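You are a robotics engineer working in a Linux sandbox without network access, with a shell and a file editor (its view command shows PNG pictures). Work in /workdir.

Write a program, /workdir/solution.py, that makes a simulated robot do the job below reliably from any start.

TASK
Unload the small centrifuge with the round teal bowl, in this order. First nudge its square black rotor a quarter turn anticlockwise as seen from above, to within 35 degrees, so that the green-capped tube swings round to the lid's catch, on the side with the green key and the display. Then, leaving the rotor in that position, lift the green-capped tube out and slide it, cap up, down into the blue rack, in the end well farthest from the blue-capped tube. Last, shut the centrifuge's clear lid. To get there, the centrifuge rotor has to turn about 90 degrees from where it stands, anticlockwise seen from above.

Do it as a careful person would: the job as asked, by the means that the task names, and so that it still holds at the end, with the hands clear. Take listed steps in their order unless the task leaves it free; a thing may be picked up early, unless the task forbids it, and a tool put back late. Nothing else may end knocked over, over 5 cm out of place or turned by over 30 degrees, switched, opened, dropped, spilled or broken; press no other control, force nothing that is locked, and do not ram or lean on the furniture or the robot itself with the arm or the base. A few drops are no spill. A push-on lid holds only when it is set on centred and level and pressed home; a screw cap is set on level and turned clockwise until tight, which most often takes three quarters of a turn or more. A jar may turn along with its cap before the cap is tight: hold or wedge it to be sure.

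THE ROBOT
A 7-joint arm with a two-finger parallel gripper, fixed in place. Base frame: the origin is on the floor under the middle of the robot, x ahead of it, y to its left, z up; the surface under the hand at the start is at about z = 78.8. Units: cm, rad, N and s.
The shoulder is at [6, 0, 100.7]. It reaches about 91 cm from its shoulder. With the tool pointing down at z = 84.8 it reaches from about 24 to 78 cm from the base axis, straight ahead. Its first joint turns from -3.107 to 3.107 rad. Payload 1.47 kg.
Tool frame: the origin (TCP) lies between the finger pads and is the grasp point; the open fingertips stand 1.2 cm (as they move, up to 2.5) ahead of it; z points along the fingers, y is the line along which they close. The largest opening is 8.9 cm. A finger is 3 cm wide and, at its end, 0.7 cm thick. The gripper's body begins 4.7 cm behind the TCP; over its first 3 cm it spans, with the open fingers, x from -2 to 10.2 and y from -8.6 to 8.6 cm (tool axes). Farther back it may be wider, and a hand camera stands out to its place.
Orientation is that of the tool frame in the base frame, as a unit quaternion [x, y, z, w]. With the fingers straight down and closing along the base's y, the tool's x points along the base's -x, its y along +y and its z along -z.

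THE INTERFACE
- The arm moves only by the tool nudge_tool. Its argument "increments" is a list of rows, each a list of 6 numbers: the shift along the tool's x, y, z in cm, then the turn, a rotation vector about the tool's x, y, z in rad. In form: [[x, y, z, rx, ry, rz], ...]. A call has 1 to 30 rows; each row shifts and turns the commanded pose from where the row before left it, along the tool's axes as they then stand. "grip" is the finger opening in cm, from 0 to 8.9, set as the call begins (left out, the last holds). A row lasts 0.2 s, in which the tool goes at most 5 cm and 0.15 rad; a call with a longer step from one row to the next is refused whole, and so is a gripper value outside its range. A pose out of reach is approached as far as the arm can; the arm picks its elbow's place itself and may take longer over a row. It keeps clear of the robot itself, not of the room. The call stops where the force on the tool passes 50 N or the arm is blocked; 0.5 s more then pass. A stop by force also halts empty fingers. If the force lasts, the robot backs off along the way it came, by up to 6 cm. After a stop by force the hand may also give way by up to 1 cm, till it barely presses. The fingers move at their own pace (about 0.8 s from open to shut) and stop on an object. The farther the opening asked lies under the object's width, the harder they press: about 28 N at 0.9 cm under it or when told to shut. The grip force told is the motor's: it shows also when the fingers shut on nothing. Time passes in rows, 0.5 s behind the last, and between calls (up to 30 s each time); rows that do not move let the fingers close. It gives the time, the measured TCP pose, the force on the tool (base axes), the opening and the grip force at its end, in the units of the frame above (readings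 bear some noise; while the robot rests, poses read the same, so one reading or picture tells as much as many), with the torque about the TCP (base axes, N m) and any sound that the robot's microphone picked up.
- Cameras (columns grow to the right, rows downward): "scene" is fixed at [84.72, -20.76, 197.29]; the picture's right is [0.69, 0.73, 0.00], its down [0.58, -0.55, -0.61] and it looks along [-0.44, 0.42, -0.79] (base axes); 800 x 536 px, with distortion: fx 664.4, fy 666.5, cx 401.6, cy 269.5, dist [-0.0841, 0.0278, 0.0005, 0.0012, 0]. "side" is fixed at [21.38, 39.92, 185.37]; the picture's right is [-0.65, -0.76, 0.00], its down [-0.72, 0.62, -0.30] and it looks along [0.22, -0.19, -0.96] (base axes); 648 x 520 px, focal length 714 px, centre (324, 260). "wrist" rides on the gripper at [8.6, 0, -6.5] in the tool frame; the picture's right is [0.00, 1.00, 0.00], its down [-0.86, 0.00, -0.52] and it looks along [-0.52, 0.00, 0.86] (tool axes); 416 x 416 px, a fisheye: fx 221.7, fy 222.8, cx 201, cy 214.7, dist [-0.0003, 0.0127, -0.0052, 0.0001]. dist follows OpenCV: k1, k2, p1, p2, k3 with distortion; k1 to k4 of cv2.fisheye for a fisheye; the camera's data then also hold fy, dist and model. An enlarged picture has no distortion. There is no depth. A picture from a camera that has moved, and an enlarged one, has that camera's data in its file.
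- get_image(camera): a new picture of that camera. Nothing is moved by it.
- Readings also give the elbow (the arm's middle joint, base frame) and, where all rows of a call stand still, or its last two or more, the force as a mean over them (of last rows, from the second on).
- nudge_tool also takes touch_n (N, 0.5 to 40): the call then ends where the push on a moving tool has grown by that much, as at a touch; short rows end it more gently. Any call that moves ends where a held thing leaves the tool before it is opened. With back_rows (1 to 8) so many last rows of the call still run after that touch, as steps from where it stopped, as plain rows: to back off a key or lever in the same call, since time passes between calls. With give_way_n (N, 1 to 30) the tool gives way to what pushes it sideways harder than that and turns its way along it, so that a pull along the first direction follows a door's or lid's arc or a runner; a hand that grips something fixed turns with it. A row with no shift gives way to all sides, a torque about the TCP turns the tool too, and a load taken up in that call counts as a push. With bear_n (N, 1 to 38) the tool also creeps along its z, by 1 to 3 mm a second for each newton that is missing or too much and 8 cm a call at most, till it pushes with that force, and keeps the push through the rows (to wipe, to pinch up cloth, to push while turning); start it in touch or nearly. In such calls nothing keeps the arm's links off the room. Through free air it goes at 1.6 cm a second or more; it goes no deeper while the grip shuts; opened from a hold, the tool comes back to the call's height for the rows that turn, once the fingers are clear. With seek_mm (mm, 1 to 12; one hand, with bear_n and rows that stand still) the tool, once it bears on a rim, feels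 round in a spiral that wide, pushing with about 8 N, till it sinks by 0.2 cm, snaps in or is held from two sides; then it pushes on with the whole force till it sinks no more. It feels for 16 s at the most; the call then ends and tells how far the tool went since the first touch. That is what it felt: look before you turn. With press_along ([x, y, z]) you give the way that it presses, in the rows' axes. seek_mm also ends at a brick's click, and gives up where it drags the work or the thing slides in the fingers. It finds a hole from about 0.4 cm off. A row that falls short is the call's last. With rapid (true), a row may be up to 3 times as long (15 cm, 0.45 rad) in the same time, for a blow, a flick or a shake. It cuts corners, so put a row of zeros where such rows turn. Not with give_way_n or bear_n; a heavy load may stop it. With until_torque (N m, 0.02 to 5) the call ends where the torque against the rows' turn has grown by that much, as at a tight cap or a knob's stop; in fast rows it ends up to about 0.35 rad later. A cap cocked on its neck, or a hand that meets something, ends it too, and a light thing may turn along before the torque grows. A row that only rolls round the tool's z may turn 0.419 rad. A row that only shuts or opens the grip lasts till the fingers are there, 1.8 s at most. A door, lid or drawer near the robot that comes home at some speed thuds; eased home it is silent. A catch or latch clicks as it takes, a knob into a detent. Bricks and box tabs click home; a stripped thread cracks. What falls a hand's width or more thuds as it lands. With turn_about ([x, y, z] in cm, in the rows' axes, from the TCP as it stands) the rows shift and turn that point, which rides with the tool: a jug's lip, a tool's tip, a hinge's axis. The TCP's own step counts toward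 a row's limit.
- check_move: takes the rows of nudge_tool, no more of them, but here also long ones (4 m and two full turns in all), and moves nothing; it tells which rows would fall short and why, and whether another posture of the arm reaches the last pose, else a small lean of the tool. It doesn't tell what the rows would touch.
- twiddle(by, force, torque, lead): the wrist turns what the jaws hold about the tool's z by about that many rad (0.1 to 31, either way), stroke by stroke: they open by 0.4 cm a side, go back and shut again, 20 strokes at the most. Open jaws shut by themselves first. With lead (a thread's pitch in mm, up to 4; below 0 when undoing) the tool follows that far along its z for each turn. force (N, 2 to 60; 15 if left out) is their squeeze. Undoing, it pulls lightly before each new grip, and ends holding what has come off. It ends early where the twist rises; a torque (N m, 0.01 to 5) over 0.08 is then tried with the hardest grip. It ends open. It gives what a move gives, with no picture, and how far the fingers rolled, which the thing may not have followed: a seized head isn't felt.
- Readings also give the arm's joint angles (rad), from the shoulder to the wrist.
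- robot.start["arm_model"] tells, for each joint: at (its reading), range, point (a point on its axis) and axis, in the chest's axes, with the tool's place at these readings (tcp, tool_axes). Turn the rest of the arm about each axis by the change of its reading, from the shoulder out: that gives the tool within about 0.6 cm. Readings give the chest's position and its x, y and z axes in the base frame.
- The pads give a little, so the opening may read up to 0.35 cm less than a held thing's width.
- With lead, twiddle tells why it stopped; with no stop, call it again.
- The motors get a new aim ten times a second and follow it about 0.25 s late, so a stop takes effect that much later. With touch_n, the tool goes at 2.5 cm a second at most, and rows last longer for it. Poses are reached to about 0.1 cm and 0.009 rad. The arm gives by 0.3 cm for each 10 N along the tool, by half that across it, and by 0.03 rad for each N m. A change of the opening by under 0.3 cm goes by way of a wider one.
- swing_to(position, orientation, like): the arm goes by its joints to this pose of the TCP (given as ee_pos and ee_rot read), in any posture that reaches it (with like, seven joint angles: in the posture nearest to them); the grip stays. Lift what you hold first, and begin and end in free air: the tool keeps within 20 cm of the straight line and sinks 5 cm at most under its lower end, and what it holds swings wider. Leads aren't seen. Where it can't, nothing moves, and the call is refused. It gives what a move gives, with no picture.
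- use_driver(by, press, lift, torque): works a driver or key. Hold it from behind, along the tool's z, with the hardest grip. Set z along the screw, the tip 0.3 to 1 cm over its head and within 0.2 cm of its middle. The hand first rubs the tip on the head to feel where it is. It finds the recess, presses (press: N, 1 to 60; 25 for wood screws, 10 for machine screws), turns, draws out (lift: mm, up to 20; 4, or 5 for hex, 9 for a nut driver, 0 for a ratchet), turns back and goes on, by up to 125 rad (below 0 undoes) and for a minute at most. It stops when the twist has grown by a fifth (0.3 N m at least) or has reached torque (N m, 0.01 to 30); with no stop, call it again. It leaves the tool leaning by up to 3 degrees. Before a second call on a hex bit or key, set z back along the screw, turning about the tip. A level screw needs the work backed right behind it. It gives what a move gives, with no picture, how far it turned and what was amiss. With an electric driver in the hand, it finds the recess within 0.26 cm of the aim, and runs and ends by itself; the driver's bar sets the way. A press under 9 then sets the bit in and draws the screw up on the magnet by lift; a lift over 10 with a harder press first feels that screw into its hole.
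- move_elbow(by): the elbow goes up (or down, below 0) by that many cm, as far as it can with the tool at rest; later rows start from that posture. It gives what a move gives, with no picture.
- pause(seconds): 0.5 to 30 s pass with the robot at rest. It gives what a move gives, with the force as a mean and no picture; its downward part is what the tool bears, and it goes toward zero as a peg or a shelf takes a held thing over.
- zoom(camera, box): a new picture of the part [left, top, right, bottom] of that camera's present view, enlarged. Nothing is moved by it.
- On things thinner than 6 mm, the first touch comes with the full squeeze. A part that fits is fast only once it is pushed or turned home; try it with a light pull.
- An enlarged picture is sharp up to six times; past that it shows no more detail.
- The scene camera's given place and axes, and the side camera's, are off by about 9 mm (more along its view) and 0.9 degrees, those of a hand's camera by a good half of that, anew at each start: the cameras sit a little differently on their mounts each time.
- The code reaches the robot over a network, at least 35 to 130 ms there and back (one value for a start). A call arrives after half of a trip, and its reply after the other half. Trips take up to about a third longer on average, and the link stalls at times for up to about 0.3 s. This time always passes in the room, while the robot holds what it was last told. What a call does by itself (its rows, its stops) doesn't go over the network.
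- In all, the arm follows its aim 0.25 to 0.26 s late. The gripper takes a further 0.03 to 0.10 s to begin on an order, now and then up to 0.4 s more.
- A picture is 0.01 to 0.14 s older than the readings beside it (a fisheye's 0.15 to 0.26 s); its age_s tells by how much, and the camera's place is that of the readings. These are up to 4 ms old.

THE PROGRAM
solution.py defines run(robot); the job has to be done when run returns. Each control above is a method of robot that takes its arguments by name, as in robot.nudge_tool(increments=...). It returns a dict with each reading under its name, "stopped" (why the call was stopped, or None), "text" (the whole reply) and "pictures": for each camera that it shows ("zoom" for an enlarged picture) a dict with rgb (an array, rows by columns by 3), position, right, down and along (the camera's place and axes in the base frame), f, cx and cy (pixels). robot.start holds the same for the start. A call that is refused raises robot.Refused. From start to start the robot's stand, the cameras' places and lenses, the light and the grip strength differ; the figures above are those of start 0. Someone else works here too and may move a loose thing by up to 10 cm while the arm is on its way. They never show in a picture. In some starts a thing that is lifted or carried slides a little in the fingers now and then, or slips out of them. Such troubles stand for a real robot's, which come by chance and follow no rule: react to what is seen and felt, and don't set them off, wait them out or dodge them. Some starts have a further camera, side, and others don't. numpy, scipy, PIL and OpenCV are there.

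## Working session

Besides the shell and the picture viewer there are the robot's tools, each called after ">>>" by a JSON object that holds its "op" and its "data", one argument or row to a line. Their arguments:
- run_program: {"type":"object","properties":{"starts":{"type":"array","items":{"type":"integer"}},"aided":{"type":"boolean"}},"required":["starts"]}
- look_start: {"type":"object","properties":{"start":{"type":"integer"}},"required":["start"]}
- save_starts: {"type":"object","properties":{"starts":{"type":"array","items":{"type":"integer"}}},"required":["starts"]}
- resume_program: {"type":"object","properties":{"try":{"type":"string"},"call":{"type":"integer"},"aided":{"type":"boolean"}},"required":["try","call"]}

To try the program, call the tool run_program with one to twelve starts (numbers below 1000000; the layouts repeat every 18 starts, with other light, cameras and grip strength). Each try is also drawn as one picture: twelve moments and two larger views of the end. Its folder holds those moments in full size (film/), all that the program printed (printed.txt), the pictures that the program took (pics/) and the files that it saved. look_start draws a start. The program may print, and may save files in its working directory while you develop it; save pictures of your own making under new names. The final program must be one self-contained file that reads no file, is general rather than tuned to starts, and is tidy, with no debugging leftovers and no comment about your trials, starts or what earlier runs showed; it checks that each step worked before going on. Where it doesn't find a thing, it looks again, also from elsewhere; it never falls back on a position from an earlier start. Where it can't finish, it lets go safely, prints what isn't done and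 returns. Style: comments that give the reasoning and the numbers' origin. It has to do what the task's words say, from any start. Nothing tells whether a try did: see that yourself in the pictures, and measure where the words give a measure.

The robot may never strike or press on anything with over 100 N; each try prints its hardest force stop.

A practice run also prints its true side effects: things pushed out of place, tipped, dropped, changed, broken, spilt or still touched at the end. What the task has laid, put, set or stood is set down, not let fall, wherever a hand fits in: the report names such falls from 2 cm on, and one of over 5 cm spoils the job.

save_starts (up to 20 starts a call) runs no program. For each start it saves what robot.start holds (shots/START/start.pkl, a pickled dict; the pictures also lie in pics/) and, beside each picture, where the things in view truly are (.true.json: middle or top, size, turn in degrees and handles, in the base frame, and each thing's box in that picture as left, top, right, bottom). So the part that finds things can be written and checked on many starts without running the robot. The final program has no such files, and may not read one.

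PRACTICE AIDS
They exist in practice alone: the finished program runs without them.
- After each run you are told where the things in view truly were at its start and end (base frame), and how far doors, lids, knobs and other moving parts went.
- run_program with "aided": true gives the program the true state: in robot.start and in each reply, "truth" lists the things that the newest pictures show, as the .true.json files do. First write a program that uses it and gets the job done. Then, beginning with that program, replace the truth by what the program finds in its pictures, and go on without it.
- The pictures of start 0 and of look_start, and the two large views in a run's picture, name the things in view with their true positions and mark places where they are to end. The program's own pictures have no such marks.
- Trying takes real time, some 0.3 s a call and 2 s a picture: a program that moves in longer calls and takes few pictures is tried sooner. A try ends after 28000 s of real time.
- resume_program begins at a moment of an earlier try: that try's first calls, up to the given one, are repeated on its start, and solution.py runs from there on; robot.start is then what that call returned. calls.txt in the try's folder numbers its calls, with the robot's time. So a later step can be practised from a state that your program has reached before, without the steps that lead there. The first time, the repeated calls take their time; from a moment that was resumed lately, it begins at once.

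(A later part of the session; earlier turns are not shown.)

View /tmp/scene0.png

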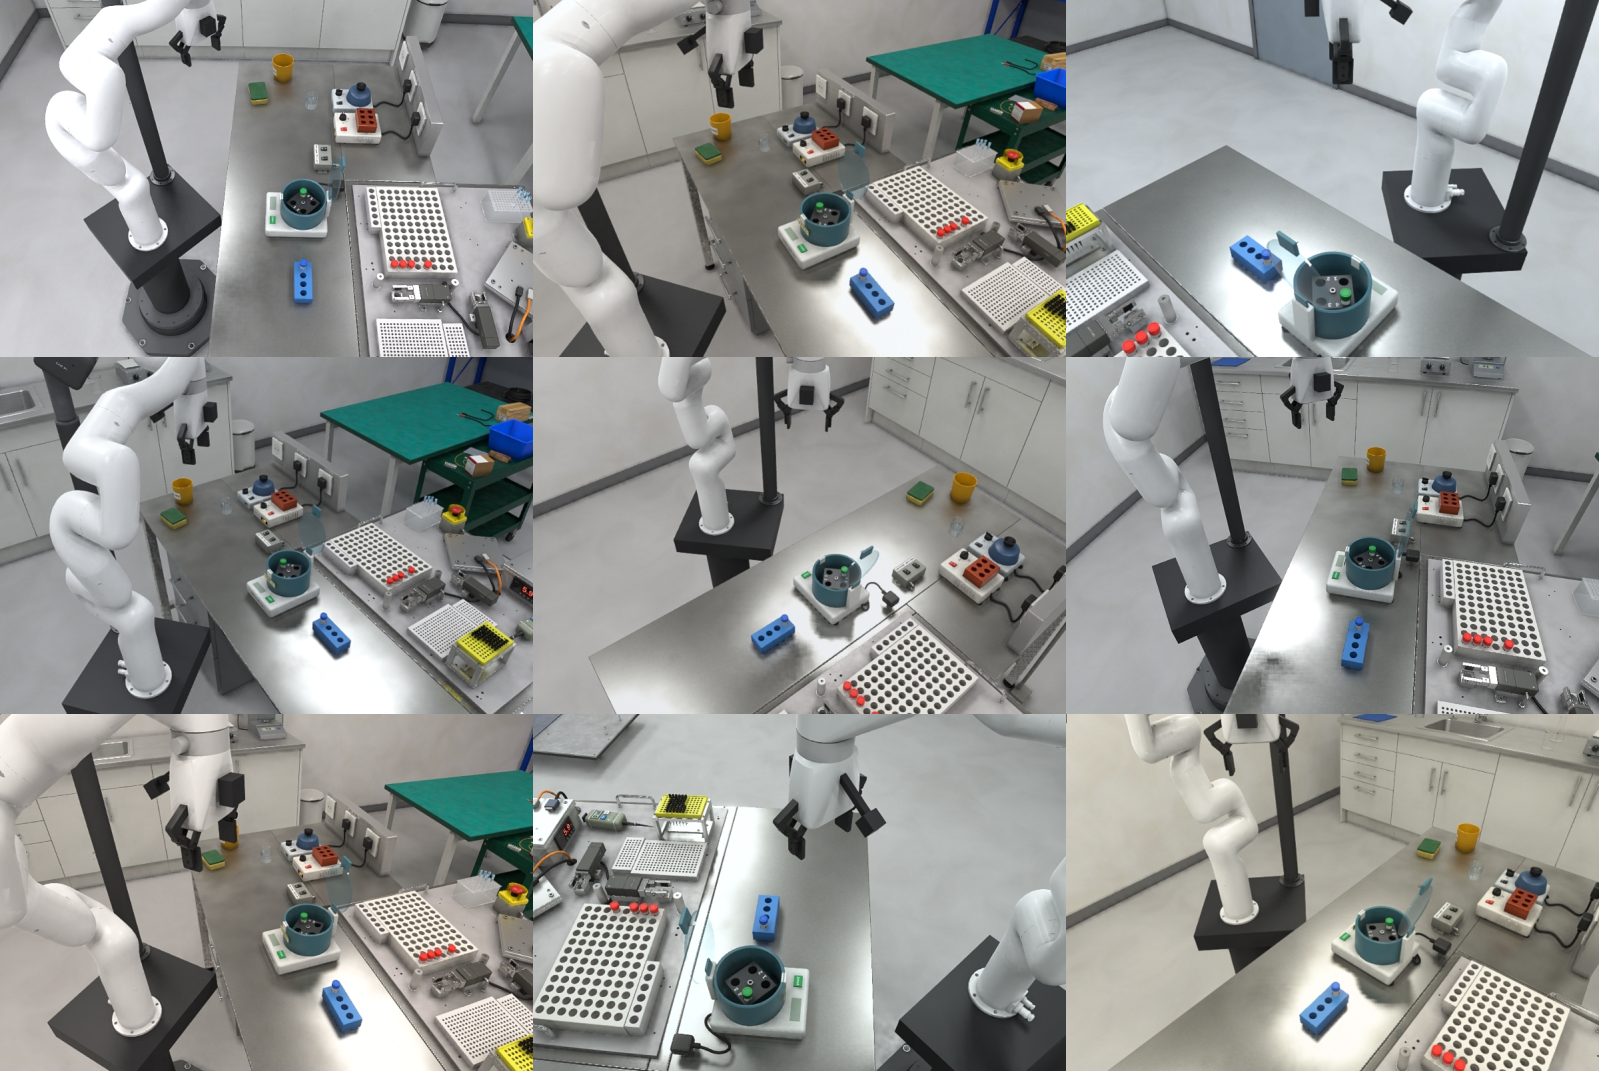

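View /tmp/scene1.png

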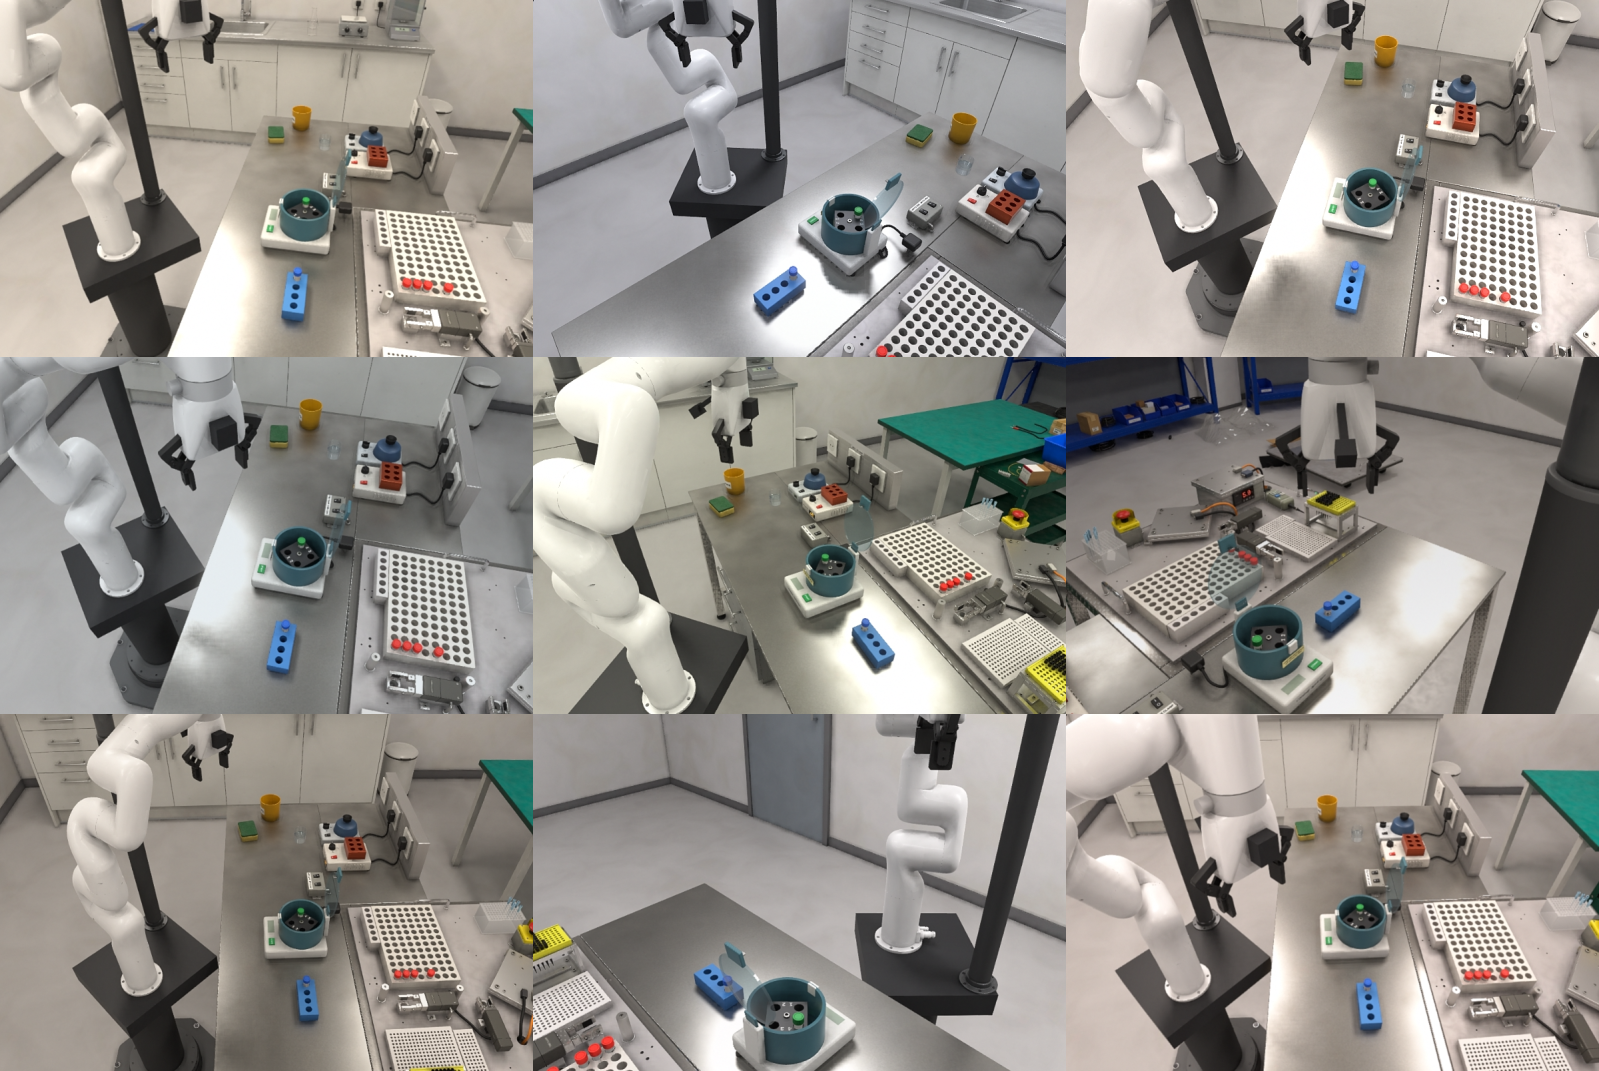

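```bash
mkdir -p /workdir/dev; cd /workdir; cat > dev/motion.py <<'EOF'
import numpy as np, cv2, pickle
from scipy.spatial.transform import Rotation as Rot

def down(yaw):
    """tool pointing down; tool x points along heading `yaw` (rad)"""
    x=np.array([np.cos(yaw),np.sin(yaw),0]); z=np.array([0,0,-1.]); return np.column_stack([x,np.cross(z,x),z])
class Arm:
    def __init__(s,robot):
        s.r=robot; s.last=robot.start; s.n=0
    @property
    def p(s): return np.array(s.last['ee_pos'],float)
    @property
    def R(s): return Rot.from_quat(s.last['ee_rot']).as_matrix()
    def rows(s,poses,step=4.0,turn=0.13):
        p,R=s.p,s.R; out=[]
        for q,Q in poses:
            q=np.array(q,float)
            rv=Rot.from_matrix(R.T@Q).as_rotvec()
            n=max(1,int(np.ceil(max(np.linalg.norm(q-p)/step,np.linalg.norm(rv)/turn))))
            d=(q-p)/n; dR=Rot.from_rotvec(rv/n).as_matrix()
            for i in range(n):
                out.append([*map(float,R.T@d),*map(float,rv/n)]); R=R@dR
            p=q
        return out
    def go(s,poses,step=4.0,turn=0.13,**kw):
        rows=s.rows(poses,step,turn)
        for i in range(0,len(rows),30):
            s.last=s.r.nudge_tool(increments=rows[i:i+30],**kw)
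            if s.last['stopped']: print('STOPPED',s.last['stopped']); break
        return s.last
    def show(s,tag=''):
        l=s.last; print(tag,l['clock'],l['ee_pos'],np.round(l['ee_rot'],3),'F',l['ft_force'],'T',l['ft_torque'],'gap',l['finger_gap'],l['gripper_force'],'q',l['joint angles'],list(l['pictures']))
    def save(s,name,rep):
        pickle.dump(rep,open(name+'.pkl','wb'))
def thing(rep,name):
    for t in rep['truth']:
        if t['name']==name: return t
EOF
cat dev/motion.py > solution.py; cat >> solution.py <<'EOF'
def run(robot):
    a=Arm(robot)
    print(robot.start['truth'])
    c=np.array(thing(robot.start,'centrifuge rotor')['pivot'])
    for cam,box in (('scene',[390,220,530,360]),('side',[150,290,350,430]),('scene',[410,380,500,470])):
        r=robot.zoom(camera=cam,box=box); print(r['text'],{k:(v if k!='rgb' else v.shape) for k,v in r['pictures']['zoom'].items()})
    # camera straight above the rotor
    for yaw,h in ((np.radians(135),122),(np.radians(135),112),(np.radians(180),112)):
        R=down(yaw)@Rot.from_rotvec([0,0.0,0]).as_matrix()
        p=np.array([c[0],c[1],h])-R[:,0]*2
        a.go([(p,R)]); a.show(); print(a.last['text'])
        a.save(f'v{int(np.degrees(yaw))}_{h}',robot.get_image(camera='wrist'))
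        r=robot.zoom(camera='wrist',box=[120,100,290,270]); print(r['text'],{k:(v if k!='rgb' else v.shape) for k,v in r['pictures']['zoom'].items()})
    a.go([(a.p+[0,0,3],a.R)],grip=0)
    a.show()
    robot.get_image(camera='scene')
    robot.zoom(camera='scene',box=[330,50,600,330])
    robot.zoom(camera='wrist',box=[100,215,300,415])
EOF
```

```text
(no output)
```

>>> {"op": "run_program", "data": {
  "starts": [0],
  "aided": true
}}

```text
start 0: the program ran to its end; ended at 9 s after 16 calls; force stops 0; side effects: none; picture: runs/002_start0/film.png
truly, at the start (base frame, cm): centrifuge rotor middle [37.5, 37.5, 85.8], turned to 45.0 degrees (shut 0.0, open 360.0); blue rack fourth well top [55.8, 19.2, 79.2], turned -45.0 degrees; centrifuge lid middle [43.2, 43.3, 99.6], turned to 98.8 degrees (shut 0.0, open 100.0)
truly, at the end (base frame, cm): centrifuge rotor middle [37.5, 37.5, 85.8], turned to 45.0 degrees (shut 0.0, open 360.0); blue rack fourth well top [55.8, 19.2, 79.2], turned -45.0 degrees; centrifuge lid middle [43.2, 43.3, 99.6], turned to 98.8 degrees (shut 0.0, open 100.0); tube cap middle [35.4, 39.6, 89.3], turned -45.0 degrees; mini centrifuge middle [36.3, 36.4, 85.2], turned -45.0 degrees; centrifuge start key middle [33.7, 28.6, 83.5], slid to -0.0 (shut 0.0, open 0.2); tube cap middle [50.3, 24.7, 84.4], turned -45.0 degrees; mini centrifuge cord middle [36.2, 47.9, 80.2]; mini centrifuge plug middle [38.1, 53.7, 80.9], turned -46.0 degrees; sample tube middle [50.3, 24.7, 82.0], turned -45.0 degrees; narrow tube rack middle [51.7, 54.4, 82.0], turned -45.0 degrees; blue tube rack middle [53.0, 21.9, 80.4], turned -45.0 degrees; side clamp switch middle [27.6, 58.6, 82.4], turned to -0.0 degrees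 (shut 0.0, open 24.0); tube cap middle [68.3, 42.4, 85.7], turned -75.0 degrees; tube cap middle [69.9, 44.1, 85.7], turned -50.0 degrees; tube clamp switch middle [24.6, 61.5, 82.4], turned to -0.0 degrees (shut 0.0, open 24.0)
truly, parts that move: centrifuge rotor turns from 0 (shut) to 360 (open) degrees: 45 at the start, 45 to 45 on the way, 45 at the end; centrifuge lid turns from 0 (shut) to 100 (open) degrees: 98.8 at the start, 98.8 to 98.8 on the way, 98.8 at the end; centrifuge start key slides from 0 (shut) to 2 (open) mm: -0 at the start, -0 to -0 on the way, -0 at the end; side clamp switch turns from 0 (shut) to 24 (open) degrees: -0 at the start, -0 to -0 on the way, -0 at the end; tube clamp switch turns from 0 (shut) to 24 (open) degrees: -0 at the start, -0 to -0 on the way, -0 at the end
s: [1.155, 0.229, -0.431, 1.03, 0.101, 1.901, -1.59]
elbow: [12.86, 9.38, 128.16]
joints allow a turn about the tool's z of: [4.887, -1.396]
chest position: [0.01, -0.0, 100.7]
chest axes: [[1.0, 0.0, 0.0], [0.0, 1.0, 0.0], [0.0, 0.0, 1.0]]
2.10 times; it has an f, cx and cy of its own {'position': array([ 32.75,  42.13, 128.32]), 'right': array([0.7058, 0.7084, 0.0027]), 'down': array([ 0.6048, -0.6046,  0.5183]), 'along': array([ 0.3688, -0.3641, -0.8552]), 'f': 466.6, 'cx': 196.9, 'cy': 285.6, 'age_s': 0.192, 'rgb': (416, 416, 3)}
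 4.7 [38.82, 36.09, 112.01] [ 0.382  0.924 -0.001  0.   ] F [0.1, 0.7, -0.3] T [0.02, 0.01, 0.02] gap 8.87 0.1 q [1.199, 0.058, -0.384, 1.539, 0.021, 1.552, -1.541] []
clock: 4.7
ee_pos: [38.82, 36.09, 112.01]
ee_rot: [0.382, 0.924, -0.001, 0.0]
ft_force: [0.1, 0.7, -0.3]
ft_torque: [0.02, 0.01, 0.02]
finger_gap: 8.87
gripper_force: 0.1
joint angles: [1.199, 0.058, -0.384, 1.539, 0.021, 1.552, -1.541]
elbow: [10.44, 5.41, 129.67]
joints allow a turn about the tool's z of: [4.538, -1.396]
chest position: [0.01, -0.01, 100.7]
chest axes: [[1.0, 0.0, 0.0], [0.0, 1.0, 0.0001], [0.0, -0.0001, 1.0]]
2.10 times; it has an f, cx and cy of its own {'position': array([ 32.55,  42.17, 118.4 ]), 'right': array([ 0.706 ,  0.7082, -0.0016]), 'down': array([ 0.6063, -0.6033,  0.5182]), 'along': array([ 0.366 , -0.3668, -0.8553]), 'f': 466.6, 'cx': 196.9, 'cy': 285.6, 'age_s': 0.201, 'rgb': (416, 416, 3)}
 7.1 [39.44, 37.57, 112.01] [-0.001  1.     0.     0.   ] F [0.3, 0.2, -0.4] T [-0.01, -0.01, 0.0] gap 8.87 0.1 q [1.143, 0.113, -0.326, 1.473, 0.035, 1.562, -2.327] []
clock: 7.1
ee_pos: [39.44, 37.57, 112.01]
ee_rot: [-0.001, 1.0, 0.0, 0.0]
ft_force: [0.3, 0.2, -0.4]
ft_torque: [-0.01, -0.01, 0.0]
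finger_gap: 8.87
gripper_force: 0.1
joint angles: [1.143, 0.113, -0.326, 1.473, 0.035, 1.562, -2.327]
elbow: [10.93, 6.72, 129.22]
joints allow a turn about the tool's z of: [5.411, -0.698]
chest position: [0.01, -0.0, 100.7]
chest axes: [[1.0, 0.0, 0.0], [0.0, 1.0, 0.0], [0.0, 0.0, 1.0]]
2.10 times; it has an f, cx and cy of its own {'position': array([ 30.7 ,  37.56, 118.4 ]), 'right': array([-7.0e-04,  1.0e+00, -1.9e-03]), 'down': array([0.8551, 0.0015, 0.5184]), 'along': array([ 0.5184, -0.0013, -0.8551]), 'f': 466.6, 'cx': 196.9, 'cy': 285.6, 'age_s': 0.218, 'rgb': (416, 416, 3)}
 8.8 [39.44, 37.58, 115.05] [0.    1.    0.001 0.001] F [-1.4, 0.1, 0.3] T [0.01, 0.01, -0.03] gap 0.0 21.0 q [1.127, 0.145, -0.323, 1.346, 0.045, 1.656, -2.33] []
```

```bash
cd /workdir/runs/002_start0; ls . pics; cat calls.txt | cut -c1-150; python3 -c "
import cv2,numpy as np,glob
fs=sorted(glob.glob('pics/*.png'))
ims=[cv2.imread(f) for f in fs]
for f,i in zip(fs,ims): print(f,i.shape)
"
```

```text
.:
calls.txt
film
film.png
pics
printed.txt
solution.py
v135_112.pkl
v135_122.pkl
v180_112.pkl

pics:
000_scene.json
000_scene.png
000_side.json
000_side.png
000_wrist.json
000_wrist.png
001_zoom.json
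001_zoom.png
002_zoom.json
002_zoom.png
003_zoom.json
003_zoom.png
005_wrist.json
005_wrist.png
006_zoom.json
006_zoom.png
008_wrist.json
008_wrist.png
009_zoom.json
009_zoom.png
012_wrist.json
012_wrist.png
013_zoom.json
013_zoom.png
015_scene.json
015_scene.png
016_zoom.json
016_zoom.png
017_zoom.json
017_zoom.png
1 0.1 s zoom
2 0.3 s zoom
3 0.5 s zoom
4 3.2 s nudge_tool
5 3.3 s get_image
6 3.5 s zoom
7 4.7 s nudge_tool
8 4.9 s get_image
9 5.0 s zoom
10 7.1 s nudge_tool
11 7.2 s get_image
12 7.4 s zoom
13 8.8 s nudge_tool
14 8.9 s get_image
15 9.1 s zoom
16 9.2 s zoom
pics/000_scene.png (536, 800, 3)
pics/000_side.png (520, 648, 3)
pics/000_wrist.png (416, 416, 3)
pics/001_zoom.png (538, 800, 3)
pics/002_zoom.png (520, 648, 3)
pics/003_zoom.png (538, 800, 3)
pics/005_wrist.png (416, 416, 3)
pics/006_zoom.png (416, 416, 3)
pics/008_wrist.png (416, 416, 3)
pics/009_zoom.png (416, 416, 3)
pics/012_wrist.png (416, 416, 3)
pics/013_zoom.png (416, 416, 3)
pics/015_scene.png (536, 800, 3)
pics/016_zoom.png (538, 800, 3)
pics/017_zoom.png (416, 416, 3)
```

```bash
cd /workdir; cat > dev/mont.py <<'EOF'
import sys,cv2,numpy as np
def mont(fs,cols,h,out='/tmp/m.png'):
    ims=[cv2.imread(f) if isinstance(f,str) else f for f in fs]
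    ims=[cv2.resize(i,(int(i.shape[1]*h/i.shape[0]),h),interpolation=cv2.INTER_AREA if h<i.shape[0] else cv2.INTER_CUBIC) for i in ims]
    rows=[np.hstack(ims[i:i+cols]) for i in range(0,len(ims),cols)]
    w=max(r.shape[1] for r in rows)
    cv2.imwrite(out,np.vstack([np.pad(r,((0,0),(0,w-r.shape[1]),(0,0))) for r in rows]))
if __name__=='__main__': mont(sys.argv[3:],int(sys.argv[1]),int(sys.argv[2]))
EOF
cd runs/002_start0/pics; python3 ../../../dev/mont.py 2 520 001_zoom.png 002_zoom.png 003_zoom.png 016_zoom.png; cp /tmp/m.png /tmp/m1.png; python3 ../../../dev/mont.py 3 480 005_wrist.png 008_wrist.png 012_wrist.png 006_zoom.png 009_zoom.png 017_zoom.png
```

```text
(no output)
```

View /tmp/m1.png

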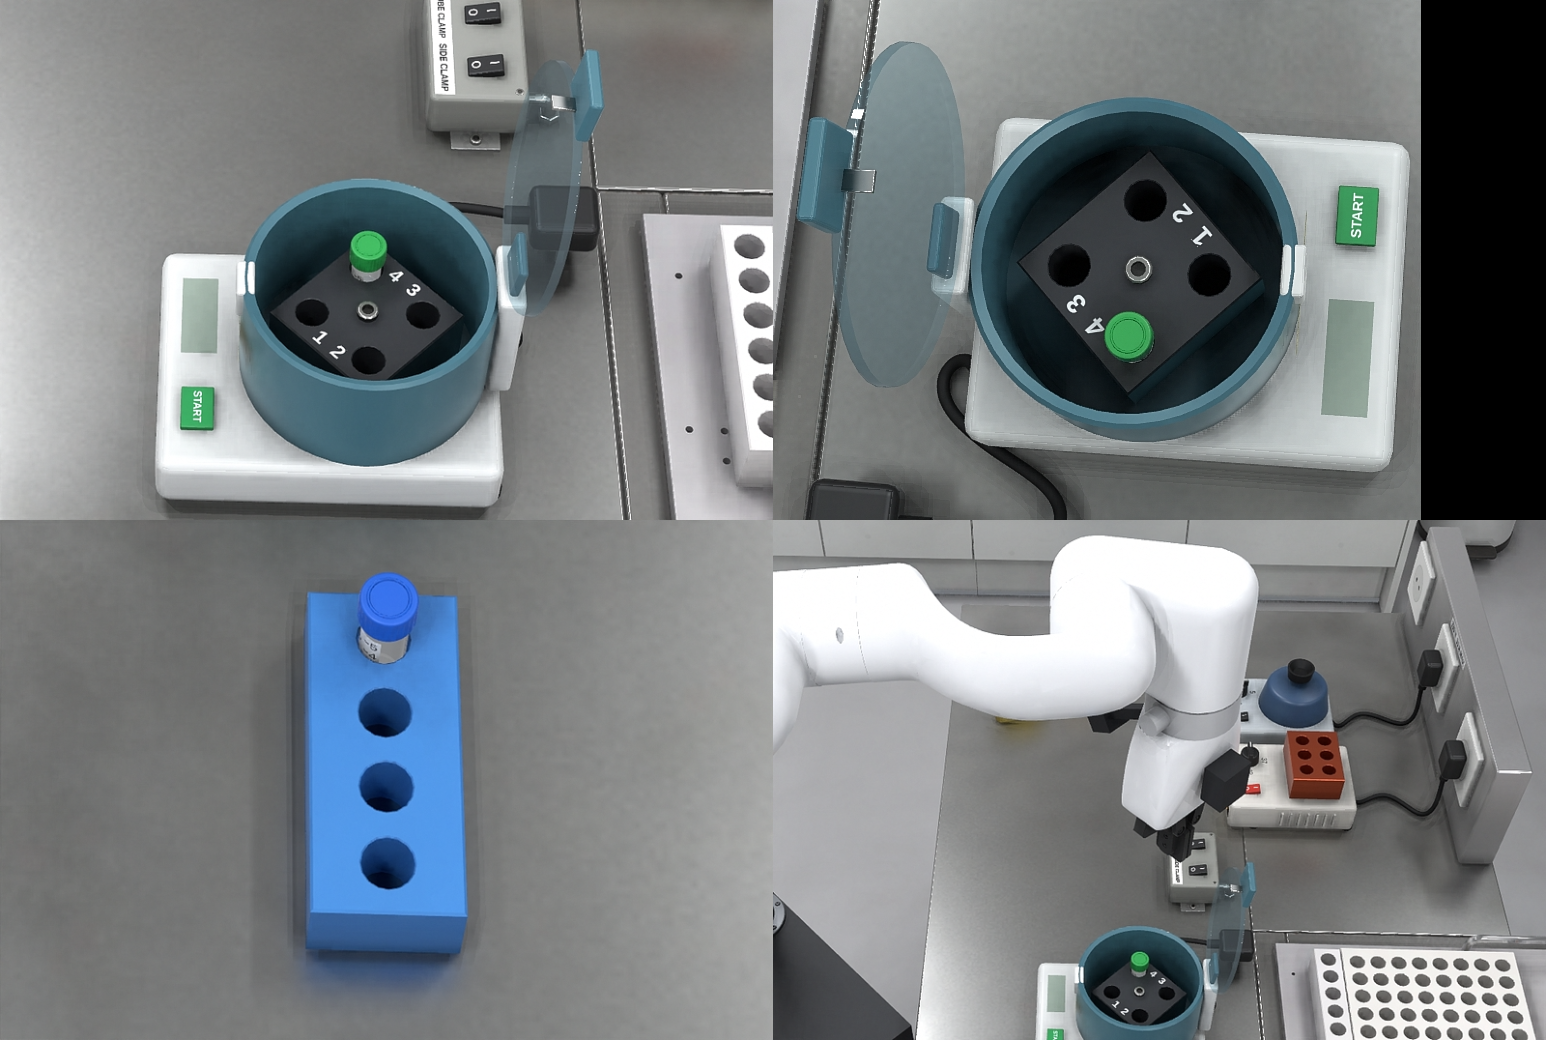

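View /tmp/m.png

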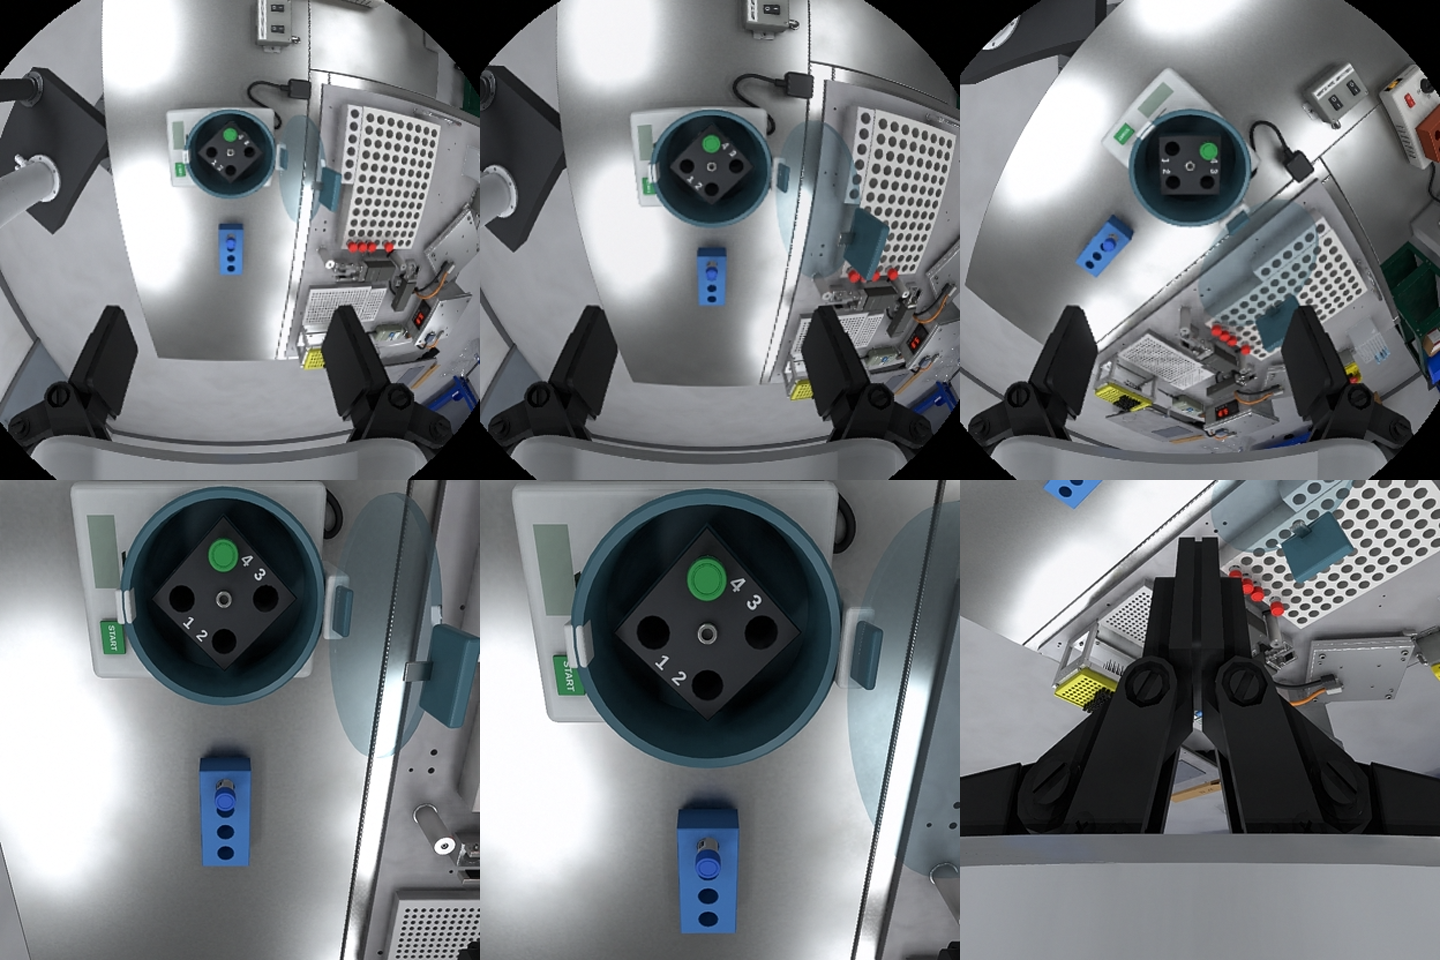

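```bash
cd /workdir; cat > dev/cam.py <<'EOF'
import numpy as np, cv2, json
def load(path):
    p=json.load(open(path.replace('.png','.json'))); p['rgb']=cv2.imread(path)[:,:,::-1].copy(); return p
def axes(p): return np.array([p['right'],p['down'],p['along']],float)
def project(p,X):
    X=np.asarray(X,float); c=(X-np.array(p['position']))@axes(p).T
    x,y,z=c[...,0],c[...,1],c[...,2]
    if p.get('model')=='fisheye':
        r=np.hypot(x,y)+1e-12; t=np.arctan2(r,z); k=p['dist']
        d=t*(1+k[0]*t**2+k[1]*t**4+k[2]*t**6+k[3]*t**8); u,v=d*x/r,d*y/r
    else:
        u,v=x/z,y/z
        if 'dist' in p:
            k1,k2,p1,p2,k3=p['dist']; r2=u*u+v*v; g=1+k1*r2+k2*r2**2+k3*r2**3
            u,v=u*g+2*p1*u*v+p2*(r2+2*u*u),v*g+p1*(r2+2*v*v)+2*p2*u*v
    return np.stack([p['f']*u+p['cx'],p.get('fy',p['f'])*v+p['cy']],-1)
def ray(p,uv):
    uv=np.asarray(uv,float); sh=uv.shape[:-1]; uv=uv.reshape(-1,1,2)
    K=np.array([[p['f'],0,p['cx']],[0,p.get('fy',p['f']),p['cy']],[0,0,1]])
    if p.get('model')=='fisheye': n=cv2.fisheye.undistortPoints(uv,K,np.array(p['dist'],float))
    else: n=cv2.undistortPoints(uv,K,np.array(p.get('dist',[0]*5),float))
    d=np.concatenate([n.reshape(-1,2),np.ones((len(n),1))],1)@axes(p)
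    return (d/np.linalg.norm(d,axis=1,keepdims=True)).reshape(*sh,3)
def onz(p,uv,z):
    d=ray(p,uv); o=np.array(p['position']); return o+d*((z-o[2])/d[...,2:3])
def tri(obs):
    A=np.zeros((3,3));b=np.zeros(3)
    for p,uv in obs:
        d=ray(p,uv);M=np.eye(3)-np.outer(d,d);A+=M;b+=M@np.array(p['position'])
    return np.linalg.solve(A,b)
def top(p,c,z,half,ppc,yaw=0):
    n=int(2*half*ppc); g=(np.arange(n)-(n-1)/2)/ppc; U,V=np.meshgrid(g,-g)
    ca,sa=np.cos(yaw),np.sin(yaw)
    X=np.stack([c[0]+ca*U-sa*V,c[1]+sa*U+ca*V,np.full_like(U,z)],-1)
    m=project(p,X).astype(np.float32)
    return cv2.remap(p['rgb'],m[...,0],m[...,1],cv2.INTER_CUBIC)
EOF
cd dev; python3 -c "
from cam import *
from mont import mont
d='../runs/002_start0/pics/'
ims=[]
for z in (86.8,91.6):
  for f in ('009_zoom.png','002_zoom.png','001_zoom.png'):
    p=load(d+f); im=top(p,[37.5,37.5],z,10,25,np.radians(45))[:,:,::-1].copy()
    im=(255*(im/255.)**0.7).astype(np.uint8)
    for k in range(-10,11):
        for j in range(-10,11): cv2.circle(im,(250+25*k,250+25*j),1 if k%5 or j%5 else 2,(0,255,255),-1)
    ims.append(im)
mont(ims,3,500)
"
```

```text
(no output)
```

View /tmp/m.png

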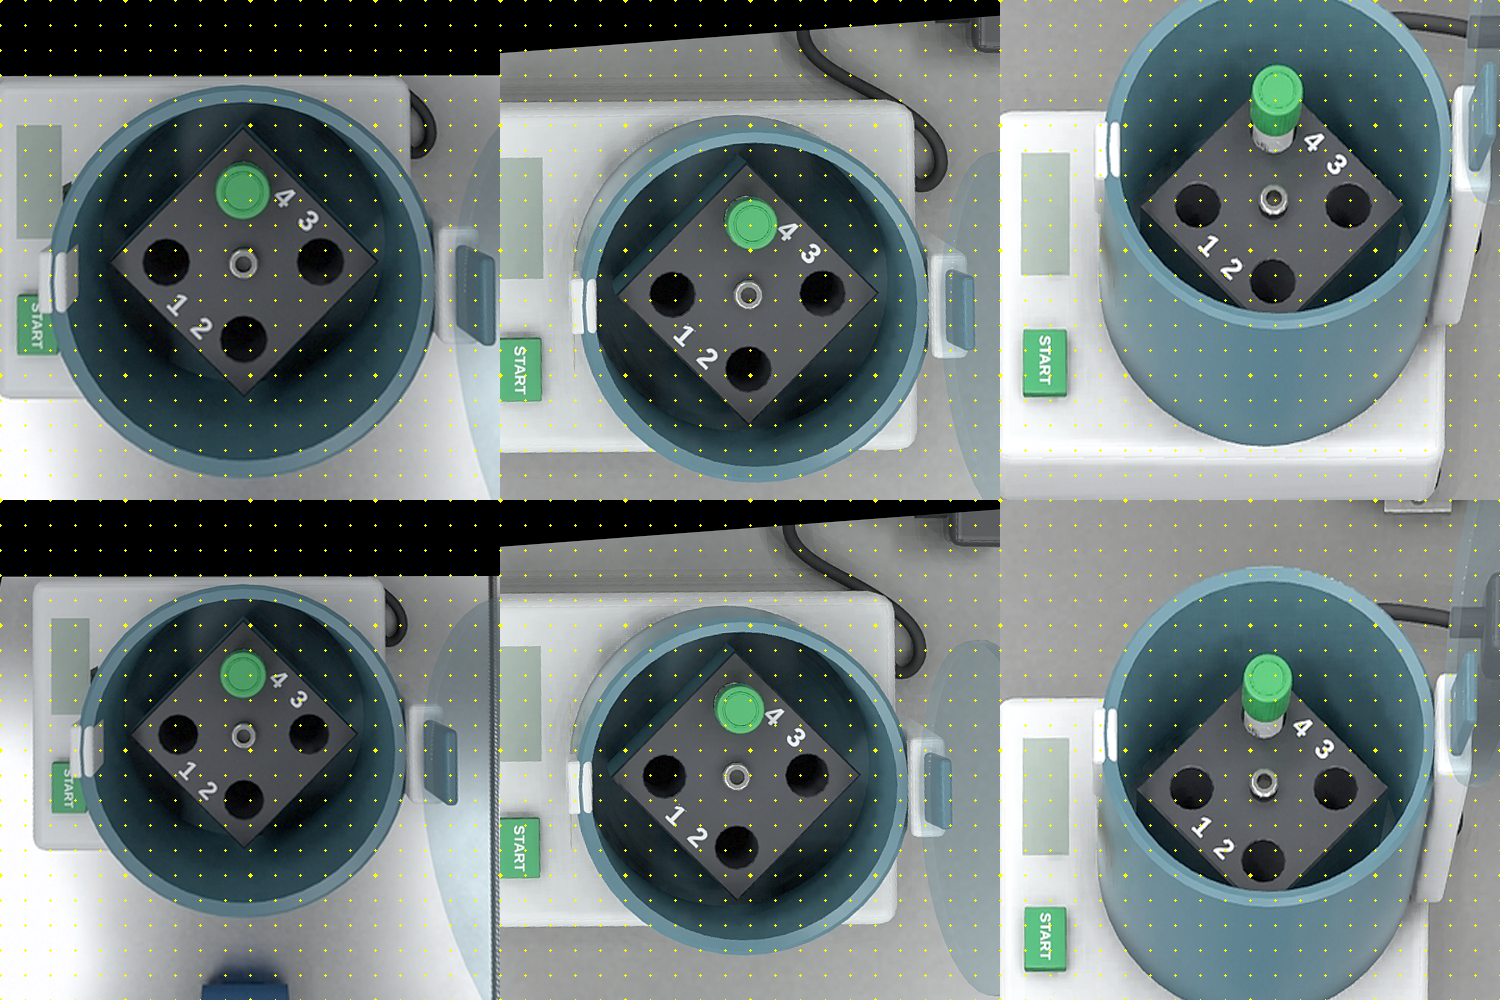

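```bash
cd /workdir; cat dev/motion.py > solution.py; sed 's/^import.*//' dev/cam.py >> solution.py; cat >> solution.py <<'EOF'
def run(robot):
    a=Arm(robot)
    sc=robot.start['pictures']['scene']
    P=np.array([48,20,112.]); d=P+[-3,0,5]-sc['position']; d/=np.linalg.norm(d)
    z=np.array([0,0,-1.]); z-=d*(d@z); z/=np.linalg.norm(z)
    out=[]
    for name,R in (('x',np.column_stack([d,np.cross(z,d),z])),('y',np.column_stack([np.cross(-d,z),-d,z]))):
        if name=='y' and R[1,0]<0: R=R@np.diag([-1,-1,1])
        a.go([(P,R)]); a.show()
        for g in (0,2,4,8.9):
            a.last=robot.nudge_tool(increments=[[0]*6]*4,grip=g)
            u,v=project(sc,P-z*6)
            r=robot.zoom(camera='scene',box=[int(u-165),int(v-110),int(u+165),int(v+110)])
            u,v=project(sc,P-z*1)
            r2=robot.zoom(camera='scene',box=[int(u-75),int(v-50),int(u+75),int(v+50)])
            out.append((name,g,a.p,a.R,r['pictures']['zoom'],r2['pictures']['zoom'],a.last['finger_gap']))
    a.save('grip',out)
EOF
```

```text
(no output)
```

>>> {"op": "run_program", "data": {
  "starts": [8]
}}

```text
start 8: the program ran to its end; ended at 21 s after 26 calls; force stops 0; side effects: none; picture: runs/003_start8/film.png
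truly, at the start (base frame, cm): centrifuge rotor middle [33.9, 41.0, 85.8], turned to 45.0 degrees (shut 0.0, open 360.0); sample tube middle [31.8, 43.1, 86.9], turned -45.0 degrees; blue rack fourth well top [52.3, 22.7, 79.2], turned -45.0 degrees; centrifuge lid middle [39.7, 46.8, 99.6], turned to 98.8 degrees (shut 0.0, open 100.0)
truly, at the end (base frame, cm): centrifuge rotor middle [33.9, 41.0, 85.8], turned to 45.0 degrees (shut 0.0, open 360.0); sample tube middle [31.8, 43.1, 86.9], turned -45.0 degrees; blue rack fourth well top [52.3, 22.7, 79.2], turned -45.0 degrees; centrifuge lid middle [39.7, 46.8, 99.6], turned to 98.8 degrees (shut 0.0, open 100.0); tube cap middle [46.7, 28.2, 84.4], turned -45.0 degrees; sample tube middle [46.7, 28.2, 82.0], turned -45.0 degrees; blue tube rack middle [49.5, 25.5, 80.4], turned -45.0 degrees; centrifuge start key middle [30.1, 32.1, 83.5], slid to -0.0 (shut 0.0, open 0.2); tube cap middle [31.8, 43.1, 89.3], turned -45.0 degrees; mini centrifuge middle [32.8, 39.9, 85.2], turned -45.0 degrees; tube cap middle [64.7, 45.9, 85.7], turned -75.0 degrees; tube cap middle [66.4, 47.6, 85.7], turned -50.0 degrees; sample tube middle [64.7, 45.9, 83.3], turned -75.0 degrees; clamp jaw middle [70.3, 42.6, 83.7], slid to -0.0 (shut 0.0, open 0.7); clamp jaw middle [72.5, 40.4, 83.7], slid to -0.0 (shut 0.0, open 0.7); tube cap middle [68.0, 49.3, 85.7], turned -25.0 degrees
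truly, parts that move: centrifuge rotor turns from 0 (shut) to 360 (open) degrees: 45 at the start, 45 to 45 on the way, 45 at the end; centrifuge lid turns from 0 (shut) to 100 (open) degrees: 98.8 at the start, 98.8 to 98.8 on the way, 98.8 at the end; centrifuge start key slides from 0 (shut) to 2 (open) mm: -0 at the start, -0 to -0 on the way, -0 at the end; clamp jaw slides from 0 (shut) to 7 (open) mm: -0 at the start, -0 to -0 on the way, -0 at the end
 2.1 [47.85, 19.97, 111.86] [-0.034  0.961  0.009  0.276] F [0.0, 0.3, -0.6] T [-0.01, -0.04, 0.03] gap 8.89 0.0 q [0.922, -0.447, -0.307, 2.204, -0.518, 0.927, -2.379] []
 13.2 [48.12, 20.04, 112.08] [0.657 0.701 0.202 0.19 ] F [-0.2, -0.1, 0.2] T [-0.01, -0.03, -0.02] gap 8.86 0.0 q [0.623, -0.417, -0.07, 2.206, -0.37, 0.878, -0.913] []
```

```bash
cd /workdir/dev; python3 -c "
from cam import *
from mont import mont
import pickle
out=pickle.load(open('../runs/003_start8/grip.pkl','rb'))
ims=[]
for name,g,p,R,z1,z2,gap in out:
    if name=='y' and g not in (0,8.9): continue
    ppc=20; U,V=np.meshgrid(np.arange(-12*ppc,14*ppc)/ppc,np.arange(-21*ppc,5*ppc)/ppc)
    ax=R[:,1] if name=='x' else R[:,0]
    m=project(z1,p+U[...,None]*ax+V[...,None]*R[:,2]).astype(np.float32)
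    im=cv2.remap(z1['rgb'],m[...,0],m[...,1],cv2.INTER_CUBIC)[:,:,::-1]
    im=(255*(im/255.)**0.7).astype(np.uint8)
    for k in range(-12,14):
        for j in range(-21,5): cv2.circle(im,((12+k)*ppc,(21+j)*ppc),1 if k%5 or j%5 else 2,(0,0,255) if k==0 or j==0 else (0,255,255),-1)
    cv2.putText(im,f'{name} {gap}',(5,20),0,0.7,(0,0,255),2)
    ims.append(im)
mont(ims,3,520)
"
```

```text
(no output)
```

View /tmp/m.png

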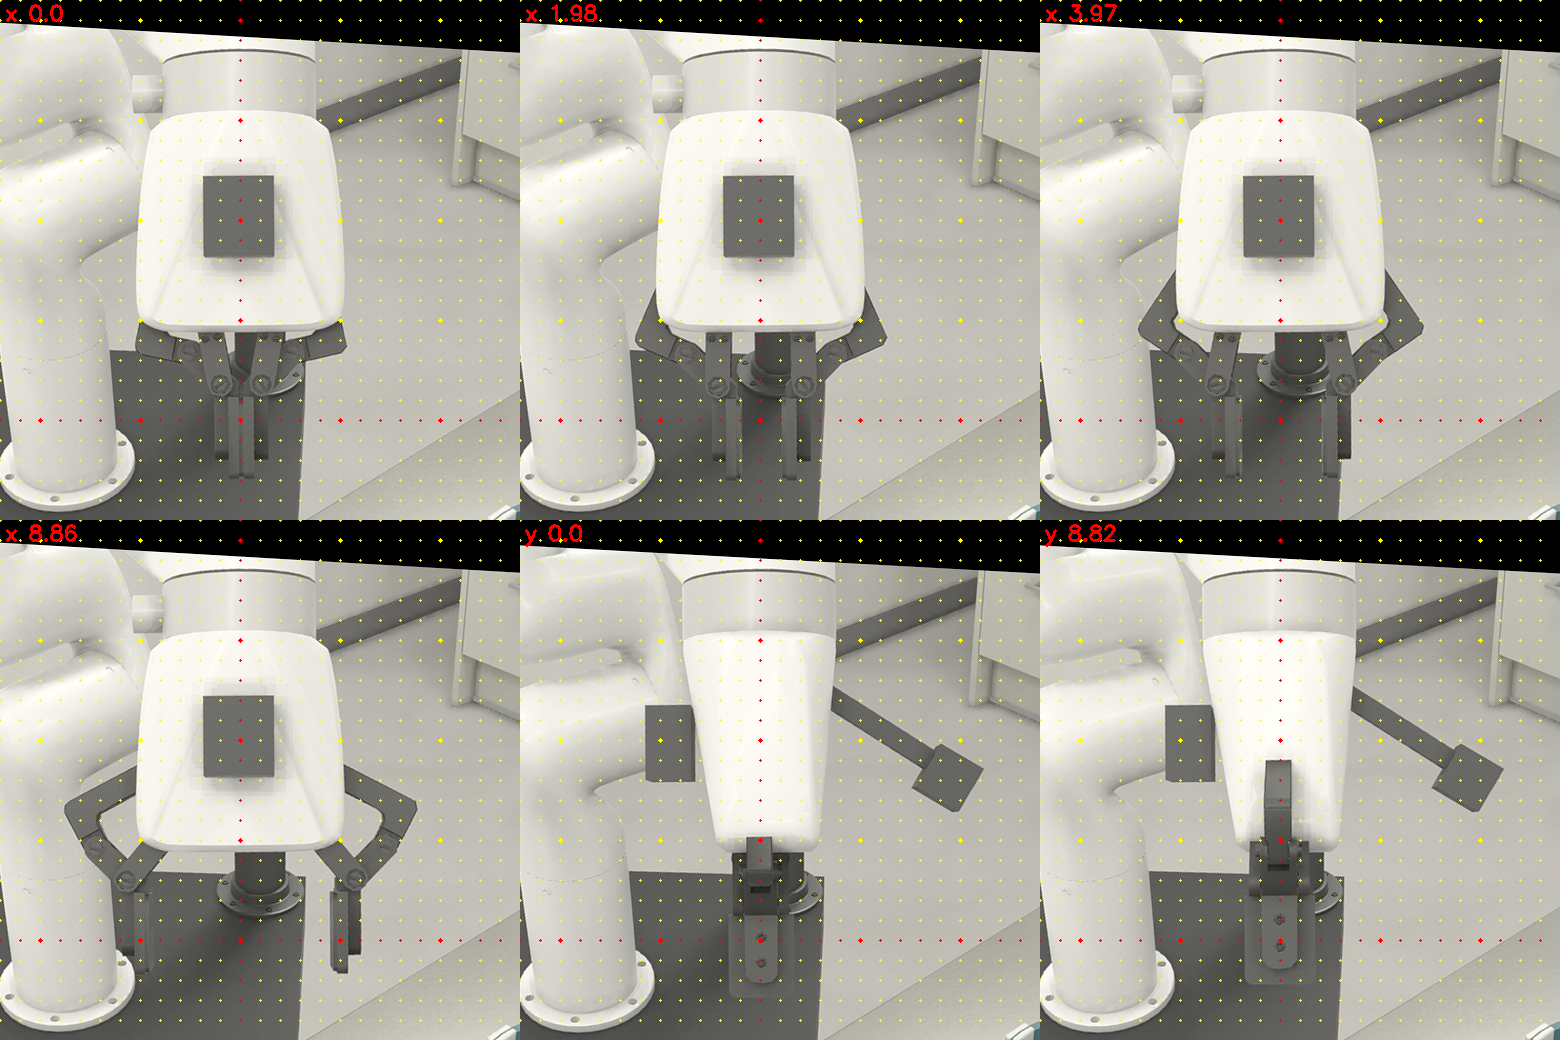

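```bash
cd /workdir; cat dev/motion.py > solution.py; sed 's/^import.*//' dev/cam.py >> solution.py; cat >> solution.py <<'EOF'
def pol(r,ang,z=0): return np.array([r*np.cos(ang),r*np.sin(ang),z])
def zoomat(robot,cam,P,half):
    pic=robot.start['pictures'][cam] if cam!='wrist' else robot.get_image(camera='wrist')['pictures']['wrist']
    u,v=project(pic,P); h=half*pic['f']/np.linalg.norm(P-pic['position'])
    return robot.zoom(camera=cam,box=[int(u-h),int(v-h),int(u+h),int(v+h)])
def run(robot):
    a=Arm(robot); rad=np.radians
    c=np.array(thing(robot.start,'centrifuge rotor')['pivot']); c[2]=0
    well=np.array(thing(robot.start,'blue rack fourth well')['top']); well[2]=0
    F=rad(225)
    R=down(F-rad(110))
    a.go([(c+pol(3,F,122),R)],grip=0); a.show('above')
    for i in range(2):
        a.last=robot.nudge_tool(increments=[[0]*6]); a.show('zero')
    a.go([(c+pol(3,F,92),R)]); a.show('low')
    a.last=robot.pause(seconds=0.5); a.show('pause')
    a.go([(c+pol(3,F,88.5),R)],step=0.2,touch_n=2); a.show('touch'); print(a.last['text'])
    z=a.p[2]
    zoomat(robot,'scene',c+[0,0,90],10)
    for k in range(3):
        a.go([(c+pol(3,F+rad(t),a.p[2]),down(F-rad(110-t))) for t in np.arange(30*k+5,30*k+31,5)],bear_n=4); a.show('turn')
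        print([t['now'] for t in zoomat(robot,'scene',c+[0,0,90],10)['truth'] if 'rotor' in t['name']])
    print(a.last['text'])
    a.go([(a.p+[0,0,6],a.R)]); a.show('up')
    R=down(F-rad(20))
    a.go([(c+pol(3,F,96),R)],grip=3.4); a.show('over tube')
    zoomat(robot,'wrist',c+pol(3,F,89),6)
    a.go([(c+pol(3,F,90.5),R)],touch_n=4); a.show('at tube')
    zoomat(robot,'wrist',c+pol(3,F,89),4)
    a.last=robot.nudge_tool(increments=[[0]*6]*3,grip=0); a.show('gripped')
    zoomat(robot,'wrist',c+pol(3,F,89),4)
    a.go([(c+pol(3,F,94.5),R)],step=0.7); a.show('lift')
    a.go([(c+pol(3,F,101),R)],step=1.5); a.show('lift')
    zoomat(robot,'wrist',a.p-[0,0,3.5],4.5)
    R=down(rad(135))
    R=down(rad(180))
    a.go([(well+[0,0,101],R),(well+[0,0,90],R)],step=2.5); a.show('over well')
    zoomat(robot,'wrist',a.p-[0,0,4.5],5.5)
    zoomat(robot,'scene',a.p-[0,0,4.5],6)
    a.go([(well+[0,0,89.5],R)],step=0.3); a.show('over well')
    a.go([(well+[0,0,85],R)],step=0.2,touch_n=4); a.show('in well')
    a.last=robot.nudge_tool(increments=[[0]*6]*3,grip=3.4); a.show('released')
    a.go([(well+[0,0,95],R)]); a.show('up')
    zoomat(robot,'wrist',well+[0,0,83],5.5)
    a.go([(well+[0,0,115],R)],grip=0)
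    # push the lid's tab from behind
    H=c+pol(-7.3,F,91.8)
    R=down(F-rad(20))
    def at(ang,r,off): return H+pol(r*np.cos(rad(ang))-off*np.sin(rad(ang)),F,r*np.sin(rad(ang))+off*np.cos(rad(ang))+2.5)
    R=down(F-rad(90))
    a.go([(at(108,14.5,1)+[0,0,6],R),(at(108,14.5,1),R)]); a.show('behind')
    for ang in range(104,75,-6):
        a.go([(at(ang,14.5,1),R)],step=0.4); a.show(f'lid {ang}')
        print([t['now'] for t in zoomat(robot,'scene',c+[0,0,98],14)['truth'] if 'lid' in t['name']], a.last['text'].split('\n')[-2:])
    a.go([(a.p+[0,0,5],R)]); print(robot.pause(seconds=3)['text'])
EOF
```

```text
(no output)
```

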